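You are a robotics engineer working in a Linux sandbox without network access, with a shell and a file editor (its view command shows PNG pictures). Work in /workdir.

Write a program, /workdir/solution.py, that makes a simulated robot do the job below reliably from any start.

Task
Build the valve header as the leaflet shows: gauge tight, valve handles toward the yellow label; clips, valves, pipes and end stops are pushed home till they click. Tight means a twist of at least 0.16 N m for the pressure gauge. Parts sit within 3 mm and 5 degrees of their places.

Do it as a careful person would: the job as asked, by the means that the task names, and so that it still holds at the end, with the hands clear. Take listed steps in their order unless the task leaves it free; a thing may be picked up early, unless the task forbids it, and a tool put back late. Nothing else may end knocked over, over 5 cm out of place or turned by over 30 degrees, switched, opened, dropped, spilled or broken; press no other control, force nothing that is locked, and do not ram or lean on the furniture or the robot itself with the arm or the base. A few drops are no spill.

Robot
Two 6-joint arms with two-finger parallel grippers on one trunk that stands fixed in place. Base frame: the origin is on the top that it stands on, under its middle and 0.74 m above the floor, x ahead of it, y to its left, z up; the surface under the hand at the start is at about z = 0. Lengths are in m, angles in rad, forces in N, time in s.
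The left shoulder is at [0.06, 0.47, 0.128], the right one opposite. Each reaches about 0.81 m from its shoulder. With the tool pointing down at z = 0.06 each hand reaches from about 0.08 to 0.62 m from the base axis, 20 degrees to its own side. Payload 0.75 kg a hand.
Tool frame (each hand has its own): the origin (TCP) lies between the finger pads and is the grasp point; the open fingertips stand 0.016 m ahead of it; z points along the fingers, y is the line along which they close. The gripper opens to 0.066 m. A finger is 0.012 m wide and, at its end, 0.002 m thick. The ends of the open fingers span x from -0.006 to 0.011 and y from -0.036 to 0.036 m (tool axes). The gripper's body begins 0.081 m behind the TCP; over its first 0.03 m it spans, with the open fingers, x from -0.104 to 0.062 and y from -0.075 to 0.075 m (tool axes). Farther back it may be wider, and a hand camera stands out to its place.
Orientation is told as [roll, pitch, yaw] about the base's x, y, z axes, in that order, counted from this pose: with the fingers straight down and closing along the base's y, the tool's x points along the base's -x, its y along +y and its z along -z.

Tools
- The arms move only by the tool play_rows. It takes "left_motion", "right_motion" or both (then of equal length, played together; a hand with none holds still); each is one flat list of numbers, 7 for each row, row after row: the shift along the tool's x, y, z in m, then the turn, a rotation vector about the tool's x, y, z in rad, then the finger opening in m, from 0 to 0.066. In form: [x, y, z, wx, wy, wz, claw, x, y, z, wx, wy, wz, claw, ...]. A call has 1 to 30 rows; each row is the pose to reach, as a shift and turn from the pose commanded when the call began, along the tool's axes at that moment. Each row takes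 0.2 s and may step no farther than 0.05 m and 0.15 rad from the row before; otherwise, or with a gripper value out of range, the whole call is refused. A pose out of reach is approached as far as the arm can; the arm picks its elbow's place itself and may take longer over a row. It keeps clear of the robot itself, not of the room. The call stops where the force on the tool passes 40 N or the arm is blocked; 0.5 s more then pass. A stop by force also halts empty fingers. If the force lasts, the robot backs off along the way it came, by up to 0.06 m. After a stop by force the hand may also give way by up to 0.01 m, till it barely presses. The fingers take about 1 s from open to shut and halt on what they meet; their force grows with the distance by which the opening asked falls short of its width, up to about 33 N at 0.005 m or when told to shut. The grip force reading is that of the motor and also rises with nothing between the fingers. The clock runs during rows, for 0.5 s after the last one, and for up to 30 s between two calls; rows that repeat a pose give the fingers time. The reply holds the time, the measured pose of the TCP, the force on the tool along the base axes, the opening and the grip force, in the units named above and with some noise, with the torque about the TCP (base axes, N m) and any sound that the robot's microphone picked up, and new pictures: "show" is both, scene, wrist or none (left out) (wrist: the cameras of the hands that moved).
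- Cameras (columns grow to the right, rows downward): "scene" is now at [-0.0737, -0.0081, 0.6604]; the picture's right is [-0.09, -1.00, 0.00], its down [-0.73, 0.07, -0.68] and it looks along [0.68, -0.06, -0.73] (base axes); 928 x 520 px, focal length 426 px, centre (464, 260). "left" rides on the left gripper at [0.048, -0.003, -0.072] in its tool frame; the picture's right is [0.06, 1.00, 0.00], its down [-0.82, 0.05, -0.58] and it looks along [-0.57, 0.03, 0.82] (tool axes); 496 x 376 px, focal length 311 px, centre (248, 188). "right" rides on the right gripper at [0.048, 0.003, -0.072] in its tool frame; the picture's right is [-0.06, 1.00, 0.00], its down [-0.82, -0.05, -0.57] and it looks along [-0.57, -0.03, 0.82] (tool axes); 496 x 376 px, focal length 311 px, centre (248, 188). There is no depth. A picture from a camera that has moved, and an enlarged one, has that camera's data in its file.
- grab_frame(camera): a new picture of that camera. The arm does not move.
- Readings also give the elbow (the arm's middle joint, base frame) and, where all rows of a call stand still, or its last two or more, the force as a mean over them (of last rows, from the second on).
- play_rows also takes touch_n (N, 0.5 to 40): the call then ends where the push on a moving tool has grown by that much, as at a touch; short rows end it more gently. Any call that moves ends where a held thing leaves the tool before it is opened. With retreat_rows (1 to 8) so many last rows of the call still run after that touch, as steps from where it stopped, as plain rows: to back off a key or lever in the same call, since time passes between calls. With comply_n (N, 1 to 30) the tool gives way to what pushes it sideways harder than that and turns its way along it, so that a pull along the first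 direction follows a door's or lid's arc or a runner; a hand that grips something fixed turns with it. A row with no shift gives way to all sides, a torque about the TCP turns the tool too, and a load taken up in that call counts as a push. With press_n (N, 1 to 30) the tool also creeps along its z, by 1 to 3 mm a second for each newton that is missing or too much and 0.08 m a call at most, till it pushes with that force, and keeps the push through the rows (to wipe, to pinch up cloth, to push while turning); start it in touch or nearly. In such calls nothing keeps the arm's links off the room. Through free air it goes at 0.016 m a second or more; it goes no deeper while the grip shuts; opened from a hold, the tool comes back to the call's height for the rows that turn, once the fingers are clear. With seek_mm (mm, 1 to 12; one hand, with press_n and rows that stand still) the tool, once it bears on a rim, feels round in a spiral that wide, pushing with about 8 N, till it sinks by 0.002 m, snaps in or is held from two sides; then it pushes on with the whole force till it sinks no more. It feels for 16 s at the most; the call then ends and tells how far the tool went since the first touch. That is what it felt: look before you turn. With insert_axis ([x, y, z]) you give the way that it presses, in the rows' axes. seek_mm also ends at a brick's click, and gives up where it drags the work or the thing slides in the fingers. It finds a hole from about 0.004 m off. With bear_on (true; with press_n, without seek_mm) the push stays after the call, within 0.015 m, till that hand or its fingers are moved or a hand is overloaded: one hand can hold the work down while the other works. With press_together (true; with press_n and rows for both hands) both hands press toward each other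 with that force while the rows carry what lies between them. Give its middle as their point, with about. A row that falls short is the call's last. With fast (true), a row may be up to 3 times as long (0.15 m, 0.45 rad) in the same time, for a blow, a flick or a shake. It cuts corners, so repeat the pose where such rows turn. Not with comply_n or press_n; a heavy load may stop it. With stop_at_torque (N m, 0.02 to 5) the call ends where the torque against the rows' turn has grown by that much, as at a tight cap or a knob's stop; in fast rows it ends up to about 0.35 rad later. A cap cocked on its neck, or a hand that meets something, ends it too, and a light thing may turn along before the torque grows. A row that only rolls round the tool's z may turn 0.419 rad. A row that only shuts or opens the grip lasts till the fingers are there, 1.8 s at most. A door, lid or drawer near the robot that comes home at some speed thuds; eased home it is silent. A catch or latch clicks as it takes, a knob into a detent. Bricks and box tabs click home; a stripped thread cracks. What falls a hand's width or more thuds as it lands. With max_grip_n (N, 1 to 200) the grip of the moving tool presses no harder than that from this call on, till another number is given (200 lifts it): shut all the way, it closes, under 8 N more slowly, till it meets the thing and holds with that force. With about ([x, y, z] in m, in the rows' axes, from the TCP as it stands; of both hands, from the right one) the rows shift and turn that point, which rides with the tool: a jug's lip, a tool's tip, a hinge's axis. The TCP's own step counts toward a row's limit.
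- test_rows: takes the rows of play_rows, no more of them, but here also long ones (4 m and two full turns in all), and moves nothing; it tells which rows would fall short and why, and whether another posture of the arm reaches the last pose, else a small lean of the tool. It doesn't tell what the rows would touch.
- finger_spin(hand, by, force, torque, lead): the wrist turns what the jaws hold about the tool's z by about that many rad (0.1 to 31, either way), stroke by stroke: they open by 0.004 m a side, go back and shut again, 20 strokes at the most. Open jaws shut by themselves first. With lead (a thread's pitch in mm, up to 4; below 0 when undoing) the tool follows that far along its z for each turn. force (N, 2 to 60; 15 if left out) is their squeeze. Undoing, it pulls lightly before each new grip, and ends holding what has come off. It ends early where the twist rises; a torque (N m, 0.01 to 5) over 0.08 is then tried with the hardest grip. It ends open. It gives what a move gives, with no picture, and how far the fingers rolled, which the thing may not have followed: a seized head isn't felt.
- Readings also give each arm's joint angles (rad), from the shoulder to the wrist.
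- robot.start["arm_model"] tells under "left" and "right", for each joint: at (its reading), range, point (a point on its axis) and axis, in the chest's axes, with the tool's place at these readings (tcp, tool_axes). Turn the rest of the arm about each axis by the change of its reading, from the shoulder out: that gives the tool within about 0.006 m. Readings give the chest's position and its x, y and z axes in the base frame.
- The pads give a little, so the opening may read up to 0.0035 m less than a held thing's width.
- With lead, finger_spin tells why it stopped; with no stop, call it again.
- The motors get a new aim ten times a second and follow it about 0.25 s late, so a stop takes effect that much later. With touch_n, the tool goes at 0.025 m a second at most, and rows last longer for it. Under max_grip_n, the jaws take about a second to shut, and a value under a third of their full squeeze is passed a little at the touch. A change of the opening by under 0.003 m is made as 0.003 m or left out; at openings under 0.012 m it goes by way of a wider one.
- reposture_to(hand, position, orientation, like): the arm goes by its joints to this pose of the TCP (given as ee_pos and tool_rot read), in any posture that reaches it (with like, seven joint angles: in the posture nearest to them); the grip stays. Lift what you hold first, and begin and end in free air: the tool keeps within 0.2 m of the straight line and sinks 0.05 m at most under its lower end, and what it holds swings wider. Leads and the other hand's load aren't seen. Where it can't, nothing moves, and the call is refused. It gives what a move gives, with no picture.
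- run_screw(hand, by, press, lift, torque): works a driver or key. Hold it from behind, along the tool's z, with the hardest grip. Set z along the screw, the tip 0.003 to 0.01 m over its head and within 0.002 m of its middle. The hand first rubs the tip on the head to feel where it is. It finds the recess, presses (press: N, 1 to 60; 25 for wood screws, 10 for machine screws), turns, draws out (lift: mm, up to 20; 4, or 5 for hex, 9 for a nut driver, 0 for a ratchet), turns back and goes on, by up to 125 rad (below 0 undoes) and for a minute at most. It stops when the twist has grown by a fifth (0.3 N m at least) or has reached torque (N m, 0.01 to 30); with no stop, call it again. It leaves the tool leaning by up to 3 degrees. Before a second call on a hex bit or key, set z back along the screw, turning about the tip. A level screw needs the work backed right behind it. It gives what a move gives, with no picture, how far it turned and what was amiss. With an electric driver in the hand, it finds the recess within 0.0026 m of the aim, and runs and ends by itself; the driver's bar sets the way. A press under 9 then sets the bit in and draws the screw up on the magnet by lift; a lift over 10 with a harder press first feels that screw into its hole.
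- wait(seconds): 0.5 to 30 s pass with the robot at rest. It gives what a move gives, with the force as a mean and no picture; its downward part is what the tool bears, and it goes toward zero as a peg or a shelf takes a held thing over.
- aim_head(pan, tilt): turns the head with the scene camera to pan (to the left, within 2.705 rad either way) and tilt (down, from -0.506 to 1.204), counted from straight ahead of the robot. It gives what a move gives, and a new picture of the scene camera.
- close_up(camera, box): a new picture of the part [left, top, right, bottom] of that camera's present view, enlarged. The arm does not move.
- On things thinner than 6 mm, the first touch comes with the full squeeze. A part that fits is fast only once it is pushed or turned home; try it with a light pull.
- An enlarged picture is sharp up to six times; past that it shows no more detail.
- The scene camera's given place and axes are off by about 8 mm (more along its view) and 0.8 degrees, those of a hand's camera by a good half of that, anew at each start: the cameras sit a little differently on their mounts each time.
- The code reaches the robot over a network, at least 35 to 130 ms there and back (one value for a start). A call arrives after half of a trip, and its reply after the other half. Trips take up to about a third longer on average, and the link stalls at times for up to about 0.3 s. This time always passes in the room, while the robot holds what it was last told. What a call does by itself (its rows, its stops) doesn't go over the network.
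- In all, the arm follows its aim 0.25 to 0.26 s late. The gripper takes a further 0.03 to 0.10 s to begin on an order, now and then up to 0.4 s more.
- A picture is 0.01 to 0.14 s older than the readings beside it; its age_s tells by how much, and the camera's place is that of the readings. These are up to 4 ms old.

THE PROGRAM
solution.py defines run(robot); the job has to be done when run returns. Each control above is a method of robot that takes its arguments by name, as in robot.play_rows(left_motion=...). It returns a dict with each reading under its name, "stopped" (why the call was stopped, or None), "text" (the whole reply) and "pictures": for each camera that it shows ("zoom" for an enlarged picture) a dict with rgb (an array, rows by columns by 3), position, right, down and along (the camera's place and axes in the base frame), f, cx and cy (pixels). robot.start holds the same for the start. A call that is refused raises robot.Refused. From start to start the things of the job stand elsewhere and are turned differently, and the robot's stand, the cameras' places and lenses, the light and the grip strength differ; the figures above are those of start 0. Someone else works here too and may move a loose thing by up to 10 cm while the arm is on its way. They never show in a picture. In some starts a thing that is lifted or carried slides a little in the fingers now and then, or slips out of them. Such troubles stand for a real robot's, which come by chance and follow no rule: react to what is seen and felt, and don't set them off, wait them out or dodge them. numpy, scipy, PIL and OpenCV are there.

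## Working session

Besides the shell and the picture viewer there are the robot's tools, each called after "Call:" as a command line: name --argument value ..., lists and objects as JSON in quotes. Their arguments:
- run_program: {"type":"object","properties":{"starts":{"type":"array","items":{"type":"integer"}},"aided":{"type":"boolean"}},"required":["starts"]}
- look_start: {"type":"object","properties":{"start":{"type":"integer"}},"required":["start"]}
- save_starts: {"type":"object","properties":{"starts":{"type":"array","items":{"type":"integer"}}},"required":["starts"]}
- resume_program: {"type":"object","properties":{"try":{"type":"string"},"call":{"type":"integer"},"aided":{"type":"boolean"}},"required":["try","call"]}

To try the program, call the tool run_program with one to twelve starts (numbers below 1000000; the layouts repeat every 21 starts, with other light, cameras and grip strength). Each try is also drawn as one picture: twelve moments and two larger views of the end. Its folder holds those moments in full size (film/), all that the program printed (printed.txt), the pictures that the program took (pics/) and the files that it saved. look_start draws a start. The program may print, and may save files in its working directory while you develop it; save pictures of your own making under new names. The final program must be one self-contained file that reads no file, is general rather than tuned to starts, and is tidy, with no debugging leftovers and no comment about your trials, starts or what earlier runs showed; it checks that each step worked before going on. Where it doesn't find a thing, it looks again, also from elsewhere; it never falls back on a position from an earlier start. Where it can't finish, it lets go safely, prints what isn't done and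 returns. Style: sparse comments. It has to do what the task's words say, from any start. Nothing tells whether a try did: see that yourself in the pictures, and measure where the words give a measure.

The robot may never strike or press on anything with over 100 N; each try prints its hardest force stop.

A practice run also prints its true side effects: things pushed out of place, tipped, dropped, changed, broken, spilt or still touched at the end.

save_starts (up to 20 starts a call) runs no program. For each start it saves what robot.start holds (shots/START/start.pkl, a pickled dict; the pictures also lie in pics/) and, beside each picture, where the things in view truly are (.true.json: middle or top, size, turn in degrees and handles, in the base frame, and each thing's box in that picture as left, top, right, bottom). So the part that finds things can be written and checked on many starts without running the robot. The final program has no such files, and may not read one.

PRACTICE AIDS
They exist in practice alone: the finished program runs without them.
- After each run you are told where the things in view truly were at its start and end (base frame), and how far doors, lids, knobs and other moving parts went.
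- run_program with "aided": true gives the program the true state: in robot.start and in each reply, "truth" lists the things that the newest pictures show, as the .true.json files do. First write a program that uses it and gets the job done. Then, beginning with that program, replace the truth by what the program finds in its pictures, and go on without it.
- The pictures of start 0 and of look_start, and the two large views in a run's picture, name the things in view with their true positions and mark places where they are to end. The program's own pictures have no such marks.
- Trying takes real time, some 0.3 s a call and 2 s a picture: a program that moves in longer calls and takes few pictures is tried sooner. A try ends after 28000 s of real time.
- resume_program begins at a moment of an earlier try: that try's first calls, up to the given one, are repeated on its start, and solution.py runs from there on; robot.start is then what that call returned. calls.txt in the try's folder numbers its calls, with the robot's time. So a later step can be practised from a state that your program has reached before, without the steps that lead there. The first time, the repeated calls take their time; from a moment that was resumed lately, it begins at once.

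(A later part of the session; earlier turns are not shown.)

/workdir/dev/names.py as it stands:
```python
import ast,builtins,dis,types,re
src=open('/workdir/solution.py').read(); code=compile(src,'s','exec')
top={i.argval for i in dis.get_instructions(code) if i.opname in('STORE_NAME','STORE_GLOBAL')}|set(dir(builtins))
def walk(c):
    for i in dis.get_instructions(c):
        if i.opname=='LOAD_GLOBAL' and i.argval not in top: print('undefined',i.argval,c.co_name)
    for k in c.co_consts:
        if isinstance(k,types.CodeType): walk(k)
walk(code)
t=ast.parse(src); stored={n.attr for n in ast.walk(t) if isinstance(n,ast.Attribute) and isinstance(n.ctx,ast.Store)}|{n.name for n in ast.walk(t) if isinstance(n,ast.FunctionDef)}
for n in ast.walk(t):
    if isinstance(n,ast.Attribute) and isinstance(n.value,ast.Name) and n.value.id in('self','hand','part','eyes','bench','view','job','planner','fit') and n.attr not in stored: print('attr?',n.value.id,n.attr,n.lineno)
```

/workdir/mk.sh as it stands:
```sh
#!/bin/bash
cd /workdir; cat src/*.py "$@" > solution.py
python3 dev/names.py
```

```bash
cd /workdir; tail -n +261 src/i_job.py; cat dev/tail.py dev/full.py dev/x.py; cat dev/rep.py; cat dev/F; ls runs/071_start315
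```

```text
                hand.slide(shifted(hand.pose(), -(height() + 1) * Z), 2.5, learn=False)
                if height() < SUNK[part.kind]:
                    return shifted(tool, -aside)
            hand.slide(shifted(hand.pose(), (lift_of(part) - height()) * Z), 4)
            if part.round:
                hand.rise(30)
        raise Trouble('it does not go in')

    def push(self, hand, lowest):
        """Pushes down ever harder till something snaps, or till the tool has sunk too far."""
        force = 7.
        for reading in (23, 30, 34, 37, 42, None):
            if 'snap' in hand.heard or hand.pose()[2, 3] < lowest or hand.bear(force) or reading is None:
                break
            force += np.clip((reading - hand.force[2]) / 1.45, 1.5, 10)
        hand.bear(0)
        return 'snap' in hand.heard

    def press(self, part):
        """Presses a part home with the tips of the shut fingers."""
        top = apply(part.T, part.skin)[:, 2].max()
        tip = np.r_[part.T[:2, 3], top]
        turns = [rot(lean * DEG * heading(a)) @ rot(yaw * Z) @ DOWN for lean in (0, 10, 20)
                 for a in np.arange(0, 2 * PI, PI / 4 if lean else 7) for yaw in np.arange(0, 2 * PI, PI / 6)]
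        tools = np.array([pose(tip - R @ TIP, R) for R in turns])
        planner = self.planner(part)
        cost = np.array([planner.rate(h, tools, np.full(len(tools), -SNUG), True, purpose=LIFT) for h in self.hands]) + 8 * (1 + tools[:, 2, 2])
        if not np.isfinite(cost.min()):
            return False
        h, i = np.unravel_index(cost.argmin(), cost.shape)
        hand, tool = self.hands[h], tools[i]
        hand.heard = ''
        self.park(hand.other)
        self.travel(hand, shifted(tool, 22 * Z), 0)
        self.eyes.locate(hand)
        hand.reach(shifted(tool, 5 * Z), 5)
        hand.slide(shifted(tool, -5 * Z), 1.5, learn=False)
        snapped = self.push(hand, tool[2, 3] - 16)
        part.home = part.home or snapped
        self.withdraw(hand)
        return snapped

    def screw(self, part):
        """Turns the gauge tight in half turns, holding it from above by its faces or by its rim."""
        planner, pinches, options = self.planner(part), ((22.5, 42, 1), (50, 45, 0)), []
        for hand, lean, side, (width, z, along) in itertools.product(self.hands, (0, 3, 6, 9), (-1, 1), pinches):
            pinch = apply(part.T, [.8, 0, z])
            outward = unit((pinch - shoulder(hand.side)) * [1, 1, 0])
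            R = frame(np.tan(lean * DEG) * outward - Z, side * part.T[:3, along])
            tool = pose(pinch - R[:, 2] * PAD[2], R)
            q, room = hand.solve(np.array([tool @ turn(a * Z) for a in np.linspace(-LEAD_IN, PI, 9)]))
            if room.min() > .1 and np.abs(np.diff(q, axis=0)).max() < 1:
                cost = planner.rate(hand, tool[None], np.array([OPEN]), True, purpose=LIFT)[0]
                options.append((cost + lean / 2 + width / 10, hand, tool, width))
        cost, hand, tool, width = min(options, key=lambda o: o[0], default=(np.inf,) * 4)
        if not np.isfinite(cost):
            raise Trouble('no grip to turn it with')
        self.park(hand.other)
        self.grasp(hand, part, inv(part.T) @ tool, width)
        hand.held = None
        goal, hand.heard = self.goals(part)[0], ''
        zero = hand.rolled() + gap(goal, part.T)[1][2]
        turned, tight = hand.wind(zero)
        for _ in range(2):
            if tight and np.cos(turned) < np.cos(4.5 * DEG):
                hand.unwind(zero, turned)
                turned, tight = hand.wind(zero)
        part.T, part.home = goal @ turn(-turned * Z), tight
        hand.jaws(OPEN)
        self.withdraw(hand)
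        self.secure(hand.heard)
        return tight

    def secure(self, heard):
        """Presses the clips home again if more were heard to pop out than to snap back."""
        loose = heard.count('pop') - heard.count('snap')
        for name in 2 * ('first clip', 'second clip'):
            if loose > 0:
                loose -= self.press(self.bench[name])

    def fit_part(self, hand, goal):
        part = hand.held
        hand.heard, hand.firm = '', False
        tool = self.enter(hand, goal)
        part.home = part.kind not in ('header', 'gauge') and self.push(hand, tool[2, 3] - 4)
        part.set_in = 0 if part.home else 4 if part.kind == 'gauge' else 2
        if part.round:
            self.centre(hand, tool)
        self.release(hand, goal)

    def centre(self, hand, tool):
        """Takes the tool sideways over a pose, and with it the stack that it holds."""
        for _ in range(2):
            v = (tool - hand.pose())[:3, 3] * [1, 1, 0]
            if norm(v) > .8:
                hand.slide(shifted(hand.pose(), v), .7, learn=False)

    def upright(self, stop):
        """Whether a finished stack stands straight; if not, it is set right by its end stop."""
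        goal = self.goals(stop)[0]
        if norm(self.sway(stop.colour, stop.centre(goal))) < 2.2:
            return True
        hand = self.take_fitted(stop)
        self.centre(hand, pose(goal[:3, 3], stop.T[:3, :3]) @ hand.grip)
        self.release(hand, goal)
        self.park(hand)

    def square(self, valve):
        """Whether a fitted valve's handle faces the label; if not, the valve is turned on its spigot."""
        goal, hand = self.goals(valve)[0], self.overlook(valve.centre(), 140)
        self.eyes.facing(hand, valve)
        off = gap(valve.T, goal)[1]
        if norm(off) < 3 * DEG:
            return True
        hand = self.take_fitted(valve)
        hand.slide(turn(off, goal[:3, 3]) @ hand.pose(), 3, learn=False)
        self.release(hand, goal)

    def take_fitted(self, part):
        plan = self.planner(part).pick()
        if not np.isfinite(plan.cost):
            raise Trouble('there is no room to take hold of it')
        return self.take(plan)

    def fasten(self, part):
        """Works on a part that sits in its place but is not fast yet; in the end it is taken out again."""
        part.set_in -= 1
        for hand in self.hands:
            self.park(hand)
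        if not self.eyes.seated(part):
            part.set_in = 0
            raise Trouble('it does not sit in its place')
        part.home = part.kind == 'header' or (self.screw if part.kind == 'gauge' else self.press)(part)
        if not part.home:
            if not part.set_in and part.kind == 'valve':
                part.T, part.lead = part.T @ UPEND['valve'], 0.
            raise Trouble('it is not fast')

    def advance(self, part):
        """Takes the part one step on: to its place, or to where it can be taken anew."""
        hand = next((h for h in self.hands if h.held is not None), None)
        if hand is None:
            if part.T is None:
                self.search(part)
            if part.set_in and part.foot(part.T) > RAISED:
                return self.fasten(part)
            part.set_in = 0
            plan = self.choose(part)
            if plan.way is not None:
                return self.drag(plan)
            hand = self.pick(plan)
        T, twin, final = self.planner(hand.held).put(hand, hand.firm)
        hand.grip = twin @ hand.grip
        (self.fit_part if final and hand.held is part else self.put_down)(hand, T)

    def overlook(self, p, height=240):
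        """Brings a hand camera as straight over a point as it will go."""
        hand = self.hands[int(p[1] < 0)]
        self.park(hand.other)
        aside = np.c_[RNG.normal(size=(600, 2)) * 110, RNG.uniform(height, height + 90, 600)]
        tools = np.array([pose(p + v, frame(-v, RNG.normal(size=3))) for v in aside]) @ inv(hand.lens)
        q, room = hand.solve(tools)
        free = (room > .2) & (clearance(self.bench.shape(), hand.points(q, OPEN), RADII + WARY) > 20)
        cost = np.linalg.norm(aside[:, :2], axis=1) + 30 * np.abs(q - hand.q).max(1)
        self.travel(hand, tools[np.where(free, cost, np.inf).argmin()], OPEN)
        return hand

    def search(self, part):
        """Looks for a part that the head does not see with the hand cameras."""
        places = [np.array([x, side * y, 20.]) for side in (1, -1) for y in (130, 390) for x in (580, 380)]
        for p in [part.centre(T) for T in part.hints] + places:
            hand = self.overlook(p)
            self.eyes.inspect(part, self.eyes.scan([self.eyes.locate(hand)], part, self.eyes.carried(hand)), hand)
            if part.T is not None:
                return
        part.missed = []
        raise Trouble(f'the {part.name} is not to be found')

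    def clear(self):
        """Takes the empty hands out of the way and looks at the bench."""
        for hand in self.hands:
            if hand.held is None:
                self.park(hand)
        self.eyes.survey()

    def recover(self):
        for hand in self.hands:
            if hand.width < hand.span - 8:
                hand.lose()
            if hand.held is not None and not hand.load:
                self.release(hand)
            if hand.held is not None:
                try:
                    return hand.rise(25 if hand.pose()[2, 3] < 250 else 2)
                except Trouble:
                    hand.held and self.release(hand)
            if hand.astray or clearance(self.bench.shape(), hand.points(hand.q[None], hand.width), RADII)[0] < 12:
                hand.jaws(hand.width + SPARE)
                self.withdraw(hand)
        self.clear()

    def install(self, part):
        if not part.home:
            self.advance(part)
        if part.home:
            self.clear()
        return part.home

    def persist(self, step, name, times):
        """Repeats a step on a part till it is done, and sets things in order after each fault."""
        self.current, fault = self.bench[name], False
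        for _ in range(times):
            try:
                if fault:
                    fault = False
                    self.recover()
                if step(self.current):
                    return
            except Exception as why:
                print(f'{name}: {why}')
                fault = True
        raise Trouble(f'the {name} is not in its place')

    def give_up(self):
        """Sets down whatever is held and takes the hands away."""
        self.current = None
        for hand in self.hands:
            try:
                if hand.held is not None:
                    T, twin, _ = self.planner(hand.held).put(hand, True)
                    hand.grip = twin @ hand.grip
                    self.put_down(hand, T)
                self.park(hand)
            except (Trouble, self.robot.Refused) as why:
                print(f'{hand.name} hand: {why}')


def run(robot):
    job = Job(robot)
    try:
        job.prepare()
        for name in ORDER:
            job.persist(job.install, name, 20)
            if 'valve' in name:
                job.persist(job.square, name, 6)
        for name in ORDER[-3:]:
            job.persist(job.upright, name, 4)
        print('The valve header is built.')
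    except (Trouble, robot.Refused) as why:
        job.give_up()
        print(f'Not done: {why}. Not fitted:', ', '.join(name for name in ORDER if not job.bench[name].home) or 'nothing')


# ======== DEV
import sys, pickle, time, os, traceback, json
np.set_printoptions(precision=1,suppress=True,linewidth=200)
LOGF=open('log.txt','w'); T00=time.time()
def log(*a): print(f'[{PX.n}]',*a,file=LOGF,flush=True)
class Proxy:
    n=0; truth=None; clock=0
    def bind(s,r,n0): s.r=r; s.start=r.start; s.Refused=r.Refused; s.n=n0; s.n0=n0; s.wait_t=0
    def __getattr__(s,k):
        if k.startswith('__') or k=='r': raise AttributeError(k)
        def call(**kw):
            t=time.time(); rep=getattr(s.r,k)(**kw); s.n+=1; s.wait_t+=time.time()-t
            s.clock=rep.get('clock',s.clock)
            if rep.get('truth'): s.truth=rep['truth']
            for cam,pic in (rep.get('pictures') or {}).items():
                name=f'p{s.n:04d}_{cam}.png'; cv2.imwrite(name,np.ascontiguousarray(pic['rgb'][...,::-1]),[cv2.IMWRITE_PNG_COMPRESSION,1]); pic['file']=name; PICS.append({a:b for a,b in pic.items() if a!='rgb'})
            odd=[l for l in rep['text'].splitlines() if l.strip() and not l.startswith(('left_','right_','clock','chest','head pan','left joints','right joints','truth','stopped','stops so far')) and 'pics/' not in l and k not in ('close_up','grab_frame')]
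            if odd or rep['stopped']: log('   !',k,(rep['stopped'] or '')[:110],odd)
            return rep
        return call
    def __reduce__(s): return (getpx,())
def getpx(): return PX
PX=Proxy(); PICS=[]
def draw(view,items,others=None):
    im=np.ascontiguousarray((view.rgb()[...,::-1]*255).astype(np.uint8))
    for i,sh in enumerate(items):
        e=Edges(view,sh,others,2000)
        for u,b in zip(e.uv,e.border): cv2.circle(im,tuple((u*8).astype(int)),6,[(0,255,0),(255,0,255)][i%2] if b else (0,160,255),-1,cv2.LINE_AA,3)
    return im
def tru(part):
    th=PX.truth or []
    th=th['things'] if isinstance(th,dict) else th
    c=[t for t in th if part.kind in t['name'] and (part.colour or '') in t['name'] and 'mount' not in t['name'] and 'board' not in t['name']]
    c=sorted(c,key=lambda t:-t['centre'][2] if not(part.home) else norm(np.array(t['centre'])*1e3-part.centre()))[:1]
    return ' '.join(f"true{np.array(t['centre'])*1e3} {t['yaw']} {t['tilt']}" for t in c)
def wrap(cls,name,after=None,before=None):
    f=getattr(cls,name)
    def g(*a,**k):
        b=before(*a,**k) if before else None
        r=f(*a,**k)
        if after: after(r,b,*a,**k)
        return r
    setattr(cls,name,g)
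def D(A,B): v,w=gap(A,B); return f'{v}{w/DEG}'
LAST=[]
wrap(Fit,'__init__',lambda r,b,s,*a,**k:(LAST.append(s),LAST.__delitem__(slice(0,-16))))
def snap(tag,fit):
    for i,v in enumerate(fit.views): cv2.imwrite(f'o{PX.n:04d}_{tag}{i}.jpg',draw(v,[fit.shape.at(fit.T)],fit.others))
wrap(Eyes,'locate',lambda r,b,s,h,*a,**k:(log('  locate',h.name,'%.2f n%d'%(LAST[-1].score,LAST[-1].count),D(b,h.pose())),snap('loc',LAST[-1])),lambda s,h,*a,**k:h.pose())
wrap(Eyes,'calibrate',lambda r,b,s,h,*a:log('lens',h.name,D(h.told_lens,h.lens),h.error[:6]/DEG,h.error[6:9]))
def _spot(r,b,s,view,part,hidden,T=None,*a):
    if T is not None:
        log('  spot',part.name,r is not None and D(T,r))
        if r is not None: cv2.imwrite(f'o{PX.n:04d}_spot.jpg',draw(view,[part.shape.at(r)],hidden))
wrap(Eyes,'spot',_spot)
wrap(Eyes,'check_grip',lambda r,b,s,h,*a:(log('  grip %.2f w%.1f'%(r,h.width),D(inv(b),inv(h.grip)),tru(h.held)),snap('grip',LAST[-1])),lambda s,h,*a:h.grip)
wrap(Eyes,'held_pose',lambda r,b,s,h,spot,*a:(log('  held %.2f'%r[1],'off',r[0][:3,3]-spot,'tilt',r[0][:2,2]/DEG,'yaw %.1f'%(np.arctan2(r[0][1,0],r[0][0,0])/DEG),'dgrip',D(inv(b),inv(h.grip)),tru(h.held)),snap('heldA',LAST[-2-11*(h.held.kind=='valve')]),snap('heldB',LAST[-1])),lambda s,h,*a:h.grip)
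wrap(Job,'choose',lambda r,b,s,p:log('plan',r.part.name,r.hand.name,'w',r.width,'firm',r.firm,'cost %.1f'%r.cost,'z',(r.part.T@r.grip)[:3,2]*10,'at',r.part.centre(),r.way is not None and r.way[-1],'%.0fs'%(time.time()-b)),lambda s,p:time.time())
< truncated 143 characters >f.score for f in LAST[-11:])),tru(v)),snap('face',max(LAST[-11:],key=lambda f:f.score))))
wrap(Planner,'put',lambda r,b,s,h,f:log(' put',r[2],r[0][:3,3],'z',(r[0]@r[1]@h.grip)[:3,2]*10,'%.0fs'%(time.time()-b)),lambda *a:time.time())
wrap(Hand,'slide',lambda r,b,s,T,*a,**k:log('    slide',D(T,s.pose()),'F',s.force,'load %.1f'%s.load))
wrap(Hand,'jaws',lambda r,b,s,o,**k:log('    jaws',o,'-> %.1f'%s.width,s.reply[s.name+'_finger_force']))
SERVO=open('servo.pkl','wb')
wrap(Hand,'follow',lambda r,b,s,path,*a,**k:(pickle.dump(dict(side=s.side,q0=b[0],c0=b[1],path=np.array(path),cmd=inverse(s.side,s.aim)[0],q=s.q,load=s.load,trim=b[2],force=s.force,held=s.held and s.held.name),SERVO),SERVO.flush()),lambda s,*a,**k:(s.q,inverse(s.side,s.aim)[0],s.trim.copy()))
wrap(Hand,'bear',lambda r,b,s,f:log('    bear',f,D(b,s.pose()),'F',s.force,s.heard),lambda s,f:s.pose())
wrap(Hand,'tap',lambda r,b,s,T,*a:log('    tap',(T-TOOL_[0])[:2,3],'->',((s.pose()-TOOL_[0])@inv(s.grip))[:3,3],'F',s.force))
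TOOL_=[0]
wrap(Hand,'wriggle',lambda r,b,s,T,*a:log('    wrig ->',((s.pose()-TOOL_[0])@inv(s.grip))[:3,3],'F',s.force))
wrap(Job,'sway',lambda r,b,s,c,p:log('NOTE sway',c,r,'%.2f'%LAST[-3+list(COLOURS).index(c)].score,tru(s.bench[c+(' pipe' if s.bench[c+' pipe'].home else ' valve')])))
wrap(Job,'feel',lambda r,b,s,h,tool,m:log('NOTE feel',h.held.name,bool(r),len(NT)),lambda s,h,tool,m:(TOOL_.__setitem__(0,tool),NT.clear()))
NT=[]; wrap(Hand,'tap',lambda *a:NT.append(1))
wrap(Hand,'twist',lambda r,b,s,*a:log('    twist %.2f q5 %.2f -> %.2f z %.1f'%(abs(s.torque[2])-.16,b,s.q[5],s.pose()[2,3])),lambda s,*a:s.q[5])
wrap(Hand,'wind',lambda r,b,s,*a:log('NOTE wound %.1f'%(r[0]/DEG),r[1]))
wrap(Eyes,'ends',lambda r,b,s,v,p,*a:p.kind=='gauge' and log('  ends gauge lead %.2f'%p.lead) or p.kind=='valve' and log('  ends',p.name,'%.2f %.2f lead %.2f'%(LAST[-2].score,LAST[-1].score,p.lead),r[:3,2]*10))
wrap(Eyes,'seated',lambda r,b,s,p:(log('NOTE seated',p.name,r,'%.2f %.2f'%(LAST[-2].score,LAST[-1].score),D(b,LAST[-1].T),p.T is not None and tru(p)),snap('seat',LAST[-1])),lambda s,p:p.T)
wrap(Eyes,'inspect',lambda r,b,s,p,poses,h=None:log('  inspect',p.name,len(poses),h and h.name,p.T is not None and (p.centre(),p.T[:3,2]*10)))
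def _bench(r,b,s):
    log('mount',s.bench.mount[:3,3],'clutter',[c.c[0] for c in s.bench.clutter])
    for p in s.bench.parts: log(' ',p.name,p.T is not None and (p.centre(),p.T[:3,2]*10))
    cv2.imwrite('o0000_bench.jpg',draw(s.wide,[s.bench.shape()]))
wrap(Eyes,'find_bench',_bench)
def save(job,tag,extra=None):
    for v in [job.eyes.wide]+[h.wide for h in job.hands]: v.fields={}; v.stuff=v.smooth=v.raw=v.lines=None
    for h in job.hands: h.reply={}
    pickle.dump((PX.n,todict(job),extra),open(f'state{PX.n}.pkl','wb')); log('SAVED',tag,PX.n,tru(job.bench[tag]) if tag in ORDER else '','t=%.0f real=%.0f robot=%.0f'%(PX.clock,time.time()-T00,PX.wait_t))
CL={c.__name__:c for c in (Job,Eyes,Hand,Bench,Part,Shape,View,Grips)}
def todict(o,memo=None):
    memo={} if memo is None else memo
    if id(o) in memo: return memo[id(o)]
    if o is PX: return '<robot>'
    if type(o).__name__ in CL:
        d=memo[id(o)]={'__cls':type(o).__name__}
        d.update({k:todict(v,memo) for k,v in vars(o).items() if k not in ('grips','marks')}); return d
    if isinstance(o,list): l=memo[id(o)]=[]; l+=[todict(v,memo) for v in o]; return l
    return o
def fromdict(o,memo):
    if id(o) in memo: return memo[id(o)]
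    if isinstance(o,str) and o=='<robot>': return PX
    if isinstance(o,dict) and '__cls' in o:
        x=memo[id(o)]=object.__new__(CL[o['__cls']]); x.marks=None
        vars(x).update({k:fromdict(v,memo) for k,v in o.items() if k!='__cls'}); return x
    if isinstance(o,list): l=memo[id(o)]=[]; l+=[fromdict(v,memo) for v in o]; return l
    return o
def load(robot,path):
    robot=getattr(robot,'r',robot)
    n,d,extra=pickle.load(open(path,'rb')); PX.bind(robot,n); job=fromdict(d,{})
    for p,new in zip(job.bench.parts,make_parts()):
        vars(p).update({k:v for k,v in vars(new).items() if k not in vars(p) or k in('shape','skin','rests','twins','middle','radius')})
    job.hands[0].other,job.hands[1].other=job.hands[::-1]; job.bench.table=TABLE+[job.bench.board[0,3]-425,0]
    for o,new in zip([job]+job.hands,[{'failed':[]}]+[dict(astray=False,told_lens=pose([48,3*h.side,-72],frame([-.5749,-.0343*h.side,.8175],[-.0598*h.side,.9982,0]))) for h in job.hands]): vars(o).update({k:v for k,v in new.items() if k not in vars(o)})
    JOB.append(job)
    return job,extra
EPI=open('episodes.pkl','wb'); JOB=[]; DEPTH_=[0]
wrap(View,'__init__',lambda r,b,s,pic,gain=1.:setattr(s,'src',({a:b for a,b in pic.items() if a!='rgb'},gain)))
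def light(job):
    b=job.bench; cam=lambda v:v and dict(T=v.T,f=v.f,centre=v.centre,size=v.size)
    return dict(board=b.board,mount=b.mount,clutter=[c.arrays for c in b.clutter],parts=[{k:v for k,v in vars(p).items() if k in('T','home','lead','hints','missed','last','set_in','used','failed')} for p in b.parts],
      hands=[dict({k:v for k,v in vars(h).items() if k not in('robot','other','reply','wide','held')},held=h.held and h.held.name,wide=cam(getattr(h,'wide',None))) for h in job.hands],
      eyes=dict({k:v for k,v in vars(job.eyes).items() if k not in ('robot','bench','hands','wide')},wide=cam(getattr(job.eyes,'wide',None))))
def enc(a):
    if isinstance(a,View): return ('View',a.src,a.T)
    if isinstance(a,Part): return ('Part',a.name)
    if isinstance(a,Hand): return ('Hand',a.name)
    if isinstance(a,Shape): return ('Shape',a.arrays)
    if isinstance(a,dict): return ('Pic',{k:v for k,v in a.items() if k!='rgb'})
    if isinstance(a,(list,tuple)): return ('List',[enc(x) for x in a])
    return ('',a)
def record(name):
    f=getattr(Eyes,name)
    def g(s,*a,**k):
        if DEPTH_[0]: return f(s,*a,**k)
        head=pickle.dumps((light(JOB[0]),[enc(x) for x in a],{n:enc(x) for n,x in k.items()})); i=len(PICS); DEPTH_[0]=1
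        try: return f(s,*a,**k)
        finally: DEPTH_[0]=0; pickle.dump(dict(name=name,n=PX.n,head=head,pics=PICS[i:],truth=PX.truth),EPI); EPI.flush()
    setattr(Eyes,name,g)
for name in ('find_bench','calibrate','locate','spot','ends','check_grip','held_pose','inspect','survey','seated','leans','facing'): record(name)
wrap(Job,'__init__',lambda r,b,s,*a:JOB.append(s))
class Done(BaseException): pass
def print(*a,**k):
    if k: return __import__('builtins').print(*a,**k)
    log('PRINT',*a); FAULTS.append(a)
    if sys.exc_info()[0] not in (None,Trouble): log('Traceback BUG',traceback.format_exc())
    if len(FAULTS)>MAXF: raise Done
FAULTS=[]; MAXF=12
def run(robot):
    PX.bind(robot,0)
    try: main(PX)
    except Done: log('DONE')
    except Exception: s=traceback.format_exc(); log(s); print(s[-200:],flush=True)
    log('END t=%.0f real=%.0f robot=%.0f'%(PX.clock,time.time()-T00,PX.wait_t))
def finish(job):
    for name in ORDER:
        part=job.bench[name]
        if not part.home:
            job.persist(job.install,name,20); save(job,name)
    for name in ORDER[-3:]: job.persist(job.upright,name,4)
def finish(job):
    for name in ORDER:
        part=job.bench[name]
        if not part.home:
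            job.persist(job.install,name,20)
            if 'valve' in name: job.persist(job.square,name,6)
            save(job,name)
    for name in ORDER[-3:]: job.persist(job.upright,name,4)
def main(robot):
    job=Job(robot); job.prepare(); save(job,'prep'); finish(job)
MAXF=10; XR=None
DROPS=[4]; CARRY=[0]; _follow=Hand.follow; _over=Job.bring_over
def follow(s,path,*a,**k):
    if CARRY[0] and s.held is not None and DROPS[0]:
        DROPS[0]-=1; CARRY[0]=0
        n=int(len(path)*XR.uniform(.35,1))
        _follow(s,path[:n+1]); log('NOTE DROP at',s.held.centre(s.pose()@inv(s.grip))); s.jaws(s.width+9); s.lose(); raise Trouble('let go for practice')
    return _follow(s,path,*a,**k)
def over(s,hand,T):
    CARRY[0]=hand.held is s.current and norm((T-s.goals(s.current)[0])[:2,3])<5
    try: return _over(s,hand,T)
    finally: CARRY[0]=0
Hand.follow=follow; Job.bring_over=over
def main(robot):
    global XR
    XR=np.random.default_rng(int(abs(robot.start['left_ee_pos'][0]*1e4+robot.start['right_ee_pos'][1]*1e6)))
    job=Job(robot); job.prepare(); save(job,'prep')
    for name in ORDER[:1]: job.persist(job.install,name,20); save(job,name)
exec(open('/workdir/dev/util.py').read())
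import types, os
def episodes(run):
    out=[]; F=open(f'/workdir/runs/{run}/episodes.pkl','rb')
    while True:
        try: e=pickle.load(F); e['run']=run; out.append(e)
        except Exception: return out
def pic(run,d): return dict(d,rgb=cv2.imread(f'/workdir/runs/{run}/'+d['file'])[...,::-1].copy())
class Out(Exception): pass
class Player:
    Refused=KeyError
    def __init__(s,e): s.e=e; s.i=0; s.start=pickle.load(open('/workdir/shots/0/start.pkl','rb'))
    def nxt(s,key):
        if s.i>=len(s.e['pics']): raise Out
        s.i+=1; return {'pictures':{key:pic(s.e['run'],s.e['pics'][s.i-1])}}
    def grab_frame(s,camera): return s.nxt(camera)
    def close_up(s,**k): return s.nxt('zoom')
    def aim_head(s,**k): return s.nxt('scene')
def cam(d):
    if d is None: return None
    v=object.__new__(View); vars(v).update(d); return v
def restore(e):
    L,a,k=pickle.loads(e['head']); job=Job(Player(e)); b=job.bench
    b.board,b.mount=L['board'],L['mount']; b.clutter=[Shape(arrays=c) for c in L['clutter']]
    if b.board is not None: b.table=TABLE+[b.board[0,3]-425,0]
    for p,d in zip(b.parts,L['parts']): vars(p).update(d)
    for h,d in zip(job.hands,L['hands']): vars(h).update(d); h.held=h.held and b[h.held]; h.wide=cam(h.wide)
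    vars(job.eyes).update(L['eyes']); job.eyes.wide=cam(job.eyes.wide)
    def dec(x):
        if x[0]=='View': v=View(pic(e['run'],x[1][0]),x[1][1]); v.T=x[2]; return v
        if x[0]=='Part': return b[x[1]]
        if x[0]=='Hand': return job.hands[x[1]=='right']
        if x[0]=='Shape': return Shape(arrays=x[1])
        if x[0]=='Pic': return pic(e['run'],x[1])
        if x[0]=='List': return [dec(y) for y in x[1]]
        return x[1]
    return job,[dec(x) for x in a],{n:dec(x) for n,x in k.items()}
def replay(e):
    job,a,k=restore(e); return job,a,getattr(job.eyes,e['name'])(*a,**k)
def ep(run,n,name=None): return [e for e in episodes(run) if e['n']==n and name in (None,e['name'])][0]
def things(e):
    t=e['truth'] or []; return t['things'] if isinstance(t,dict) else t
def D(A,B): v,w=gap(A,B); return f'{v.round(1)}{(w/DEG).round(1)}'
class Mosaic(Player):
    """serves scene close-ups from all the scene pictures of an episode"""
    def __init__(s,e,wide=None):
        Player.__init__(s,e); s.P=sorted((pic(e['run'],d) for d in e['pics']),key=lambda p:p['f']); s.w=wide or dict(f=s.P[0]['f'],centre=np.array([s.P[0]['cx'],s.P[0]['cy']])-.5)
    def aim_head(s,**k): return {'pictures':{'scene':s.P[0]}}
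    def close_up(s,camera,box):
        k=928/(box[2]-box[0]); f=s.w['f']*k; c=(s.w['centre']+.5-box[:2])*k; out=np.zeros((520,928,3),np.uint8)
        for p in s.P:
            a=f/p['f']
            if a<.7: continue
            M=np.c_[np.eye(2)*a,c-.5-a*(np.array([p['cx'],p['cy']])-.5)]
            cv2.warpAffine(p['rgb'],M,(928,520),out,cv2.INTER_CUBIC,cv2.BORDER_TRANSPARENT)
        return {'pictures':{'zoom':dict(s.P[0],rgb=out,f=f,cx=c[0],cy=c[1])}}
def tr_of(th,part,T=None):
    c=[t for t in th if part.kind in t['name'] and (part.colour or '') in t['name'] and 'mount' not in t['name'] and 'board' not in t['name']]
    T=part.T if T is None else T
    return min(c,key=lambda t:norm(np.array(t['centre'])*1e3-part.centre(T))) if c and T is not None else None
def alltruth(st):
    out={}
    for k in (st%21,st%21+21):
        if k<40:
            for c in ('scene','left','right'):
                for t in json.load(open(f'/workdir/shots/{k}/pics/000_{c}.true.json'))['things']:
                    out[t['name'],round(t['centre'][0],2) if 'clip' in t['name'] else 0,round(t['centre'][1],1) if 'clip' in t['name'] else 0]=t
    return list(out.values())
#!/bin/bash
for d in /workdir/runs/$1*/; do echo "== $(basename $d) $(grep END $d/log.txt)"; grep -E 'PRINT|DONE|   !|NOTE seated .* (False|None) |NOTE feel .* False|Error' $d/log.txt | grep -v "heard: snap\|went since" | cut -c1-${W:-130} | tail -${2:-14}; echo -n "taps: "; grep 'NOTE feel' $d/log.txt | awk '{n=$4; if(NF>6) n=substr($4,1,1) substr($5,1,1); printf "%s%s%s ", substr(n,1,2), $NF, ($(NF-1)=="False")?"!":""}'; echo; done
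calls.txt
episodes.pkl
film.png
log.txt
o0000_bench.jpg
o0023_loc0.jpg
o0030_loc0.jpg
o0033_loc0.jpg
o0034_spot.jpg
o0036_loc0.jpg
o0037_spot.jpg
o0050_loc0.jpg
o0051_spot.jpg
o0053_loc0.jpg
o0054_spot.jpg
o0058_grip0.jpg
o0070_loc0.jpg
o0071_spot.jpg
o0073_loc0.jpg
o0074_spot.jpg
o0078_grip0.jpg
o0080_grip0.jpg
o0081_loc0.jpg
o0088_loc0.jpg
o0089_spot.jpg
o0091_loc0.jpg
o0092_spot.jpg
o0096_grip0.jpg
o0098_grip0.jpg
o0099_loc0.jpg
o0106_loc0.jpg
o0107_spot.jpg
o0109_loc0.jpg
o0110_spot.jpg
o0114_grip0.jpg
o0116_grip0.jpg
o0117_loc0.jpg
o0124_loc0.jpg
o0125_spot.jpg
o0127_loc0.jpg
o0128_spot.jpg
o0132_grip0.jpg
o0134_grip0.jpg
o0135_loc0.jpg
p0003_scene.png
p0004_zoom.png
p0005_zoom.png
p0006_zoom.png
p0007_zoom.png
p0008_zoom.png
p0009_zoom.png
p0010_zoom.png
p0011_zoom.png
p0012_zoom.png
p0013_zoom.png
p0014_zoom.png
p0015_zoom.png
p0016_zoom.png
p0017_zoom.png
p0019_left.png
p0021_left.png
p0023_left.png
p0026_right.png
p0028_right.png
p0030_right.png
p0033_left.png
p0034_zoom.png
p0036_left.png
p0037_zoom.png
p0044_zoom.png
p0045_zoom.png
p0046_zoom.png
p0047_zoom.png
p0048_zoom.png
p0050_left.png
p0051_zoom.png
p0053_left.png
p0054_zoom.png
p0058_zoom.png
p0064_zoom.png
p0065_zoom.png
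p0066_zoom.png
p0067_zoom.png
p0068_zoom.png
p0070_left.png
p0071_zoom.png
p0073_left.png
p0074_zoom.png
p0078_zoom.png
p0080_zoom.png
p0081_left.png
p0088_left.png
p0089_zoom.png
p0091_left.png
p0092_zoom.png
p0096_zoom.png
p0098_zoom.png
p0099_left.png
p0106_left.png
p0107_zoom.png
p0109_left.png
p0110_zoom.png
p0114_zoom.png
p0116_zoom.png
p0117_left.png
p0124_left.png
p0125_zoom.png
p0127_left.png
p0128_zoom.png
p0132_zoom.png
p0134_zoom.png
p0135_left.png
p0142_zoom.png
p0143_zoom.png
p0144_zoom.png
p0145_zoom.png
p0146_zoom.png
p0147_zoom.png
p0148_zoom.png
p0149_zoom.png
p0150_zoom.png
p0151_zoom.png
p0152_zoom.png
p0153_zoom.png
p0154_zoom.png
p0155_zoom.png
p0156_zoom.png
p0157_zoom.png
p0158_zoom.png
p0159_zoom.png
p0160_zoom.png
p0161_zoom.png
p0162_zoom.png
p0163_zoom.png
p0164_zoom.png
p0165_zoom.png
p0166_zoom.png
p0167_zoom.png
p0168_zoom.png
p0169_zoom.png
p0170_zoom.png
p0171_zoom.png
p0172_zoom.png
p0173_zoom.png
p0174_zoom.png
p0175_zoom.png
p0176_zoom.png
p0177_zoom.png
p0178_zoom.png
p0179_zoom.png
p0180_zoom.png
p0181_zoom.png
p0182_zoom.png
p0183_zoom.png
p0184_zoom.png
p0185_zoom.png
p0186_zoom.png
printed.txt
servo.pkl
solution.py
state31.pkl
```

```bash
cd /workdir; ./mk.sh; cat dev/util.py; cat dev/sub.py; nproc; free -g; for s in 315 317 320; do echo == $s; grep -E 'PRINT|plan |DROP|inspect header| put' runs/071_start$s/log.txt | cut -c1-200 | tail -22; done
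```

```text
import sys,glob,json,pickle,time
sys.path.insert(0,'/workdir/dev')
for f in sorted(glob.glob('/workdir/src/*.py')): exec(compile(open(f).read(),f,'exec'))
from mont import mont
np.set_printoptions(precision=2,suppress=True,linewidth=170)
def loadpic(f):
    d=json.load(open(f[:-4]+'.json')); d['rgb']=cv2.imread(f)[...,::-1].copy(); return d
def draw(view,items,others=None,k=1,gamma=1):
    im=cv2.resize(np.ascontiguousarray((255*(view.raw[...,::-1]/255.)**gamma).astype(np.uint8)),None,fx=k,fy=k,interpolation=cv2.INTER_CUBIC)
    for i,sh in enumerate(items):
        e=Edges(view,sh,others,2000)
        for u,b in zip(e.uv,e.border): cv2.circle(im,tuple(((u+.5)*k*8-4).astype(int)),7,[(0,255,0),(255,0,255),(255,255,0)][i%3] if b else (0,160,255),-1,cv2.LINE_AA,3)
    return im
NAME={-1:'left',1:'right'}
def readT(r,s): return pose(np.array(r[NAME[s]+'_ee_pos'])*1e3,Rotation.from_euler('xyz',r[NAME[s]+'_tool_rot']).as_matrix()@DOWN)
def readq(r,s): return np.delete(np.array(r[NAME[s]+'_joint angles']),2)
def truth(s): return {(t['name'],i):t for i,t in enumerate(json.load(open(f'/workdir/shots/{s}/pics/000_scene.true.json'))['things'])}
def sub(f,a,b,n=1):
    f=f if '/' in f else __import__('glob').glob('/workdir/src/'+f+'_*.py')[0]
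    s=open(f).read(); assert a in s,(f,a); open(f,'w').write(s.replace(a,b) if n==0 else s.replace(a,b,n))
2
               total        used        free      shared  buff/cache   available
Mem:               3           0           3           0           0           3
Swap:              0           0           0
== 315
[114]  put True [ 540.2 -120.7   14.2] z [ 3.8 -7.4 -5.6] 0s
[122] plan white stop left w 24 firm True cost 0.0 z [  0.   0. -10.] at [519.  360.8  24.5] False 14s
[132]  put True [400.1 319.9  13.7] z [  0.2  -0.1 -10. ] 0s
[140] PRINT header: the header cannot be taken as it lies
[144]   inspect header 2 None (array([557.9, 154. ,  32.8]), array([10. ,  0.1,  0. ]))
[146] PRINT header: the header cannot be taken as it lies
[149]   inspect header 2 None (array([559.6, 154.1,  31.4]), array([10. ,  0.2,  0. ]))
[151] PRINT header: the header cannot be taken as it lies
[154]   inspect header 2 None (array([558.1, 154. ,  32.7]), array([10. ,  0.1, -0. ]))
[156] PRINT header: the header cannot be taken as it lies
[159]   inspect header 2 None (array([559.6, 154.1,  31.4]), array([10. ,  0.2,  0. ]))
[161] PRINT header: the header cannot be taken as it lies
[164]   inspect header 2 None (array([558.1, 154. ,  32.6]), array([10. ,  0.1,  0. ]))
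[166] PRINT header: the header cannot be taken as it lies
[169]   inspect header 2 None (array([559.5, 154.1,  31.4]), array([10. ,  0.2,  0. ]))
[171] PRINT header: the header cannot be taken as it lies
[174]   inspect header 2 None (array([559.5, 154.1,  31.4]), array([10. ,  0.2,  0. ]))
[176] PRINT header: the header cannot be taken as it lies
[179]   inspect header 2 None (array([558. , 154. ,  32.7]), array([10. ,  0.1,  0. ]))
[181] PRINT header: the header cannot be taken as it lies
[184]   inspect header 2 None (array([559.5, 154.1,  31.4]), array([10. ,  0.2,  0. ]))
[186] PRINT header: the header cannot be taken as it lies
== 317
[81] plan header left w 25.4 firm True cost 6.8 z [ 6.9 -3.8 -6.1] at [419.6  54.2  74.1] False 0s
[91]  put True [419.   51.1  57.5] z [ 0.  -3.8 -9.2] 0s
[92] NOTE DROP at [446.9  84.6 212.1]
[93] PRINT header: let go for practice
[97]   inspect header 2 None (array([525.1, 100.2,  31.4]), array([10. , -0.2,  0. ]))
[97] plan red pipe left w 16 firm True cost 0.0 z [  0.  -0. -10.] at [514.1 286.1  56.5] False 31s
[107]  put True [539.5 480.3   0.1] z [ -0.    0.1 -10. ] 0s
[115] PRINT header: the header cannot be taken as it lies
[121]   inspect header 3 None (array([525.2, 100.2,  31.3]), array([10. , -0.2,  0. ]))
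[121] PRINT header: the header cannot be taken as it lies
[124]   inspect header 3 None (array([525.2, 100.2,  31.3]), array([10. , -0.2,  0. ]))
[124] PRINT header: the header cannot be taken as it lies
[127]   inspect header 3 None (array([525.2, 100.2,  31.3]), array([10. , -0.2,  0. ]))
[127] PRINT header: the header cannot be taken as it lies
[130]   inspect header 3 None (array([525.2, 100.2,  31.3]), array([10. , -0.2,  0. ]))
[130] PRINT header: the header cannot be taken as it lies
[133]   inspect header 3 None (array([525.2, 100.2,  31.3]), array([10. , -0.2,  0. ]))
[133] PRINT header: the header cannot be taken as it lies
[136]   inspect header 3 None (array([525.2, 100.2,  31.3]), array([10. , -0.2,  0. ]))
[136] PRINT header: the header cannot be taken as it lies
[139]   inspect header 3 None (array([525.3, 100.2,  31.2]), array([10. , -0.2,  0. ]))
[139] PRINT header: the header cannot be taken as it lies
== 320
[197] NOTE DROP at [448.9  73.9 106.8]
[198] PRINT header: let go for practice
[203]   inspect header 2 None (array([507.8,  85.4,  34.6]), array([ 9.7, -0.7, -2.4]))
[210] plan red valve right w 24.0 firm True cost 4.5 z [ 1.   2.5 -9.6] at [532.5 -88.5  26.4] False 14s
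[221]  put True [ 536.8 -333.9   13.3] z [ 0.6  2.5 -9.6] 0s
[229] plan red pipe left w 16 firm True cost 0.0 z [  0.  -0. -10.] at [517.4 289.9  56.5] False 13s
[240]  put True [519.5 480.4   0.1] z [ -0.3   0.  -10. ] 0s
[248] plan first clip right w 45.0 firm True cost 0.0 z [ -0.1   0.  -10. ] at [ 501.2 -147.9   26.3] False 11s
[260]  put True [ 439.6 -240.    14.8] z [ -0.3   0.  -10. ] 0s
[268] plan gauge left w 50.0 firm True cost 3.7 z [ 2.3 -3.  -9.2] at [620.4 171.2  26.4] False 11s
[280]  put True [477.9 476.7  12.4] z [ 2.2 -3.  -9.3] 0s
[288] plan white pipe left w 16 firm True cost 0.0 z [ -1.  -0. -10.] at [442.4 289.3  56.5] False 10s
[298]  put True [599.9 480.1   0. ] z [  0.8  -0.3 -10. ] 0s
[307] PRINT header: the header cannot be taken as it lies
[311]   inspect header 3 None (array([503.7,  85.1,  39.1]), array([ 9.7, -0.9, -2.4]))
[318] PRINT header: the header cannot be taken as it lies
[321]   inspect header 3 None (array([501.9,  85.6,  41. ]), array([ 9.6, -1.2, -2.4]))
[328] PRINT header: the header cannot be taken as it lies
[331]   inspect header 3 None (array([500. ,  85.8,  43.1]), array([ 9.6, -1.3, -2.4]))
[338] PRINT header: the header cannot be taken as it lies
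[341]   inspect header 3 None (array([498.2,  86.1,  45. ]), array([ 9.6, -1.5, -2.5]))
[347] PRINT header: the header cannot be taken as it lies
```

```bash
cd /workdir; python3 dev/mont.py view/a.jpg 2 0.8 runs/071_start315/p0185_zoom.png runs/071_start315/p0184_zoom.png $(ls runs/071_start317/p01[23]*_zoom.png | tail -3) $(ls runs/071_start320/p034*_zoom.png | tail -3); ls view | head
```

```text
a.jpg
a.png
b.png
m.jpg
m.png
```

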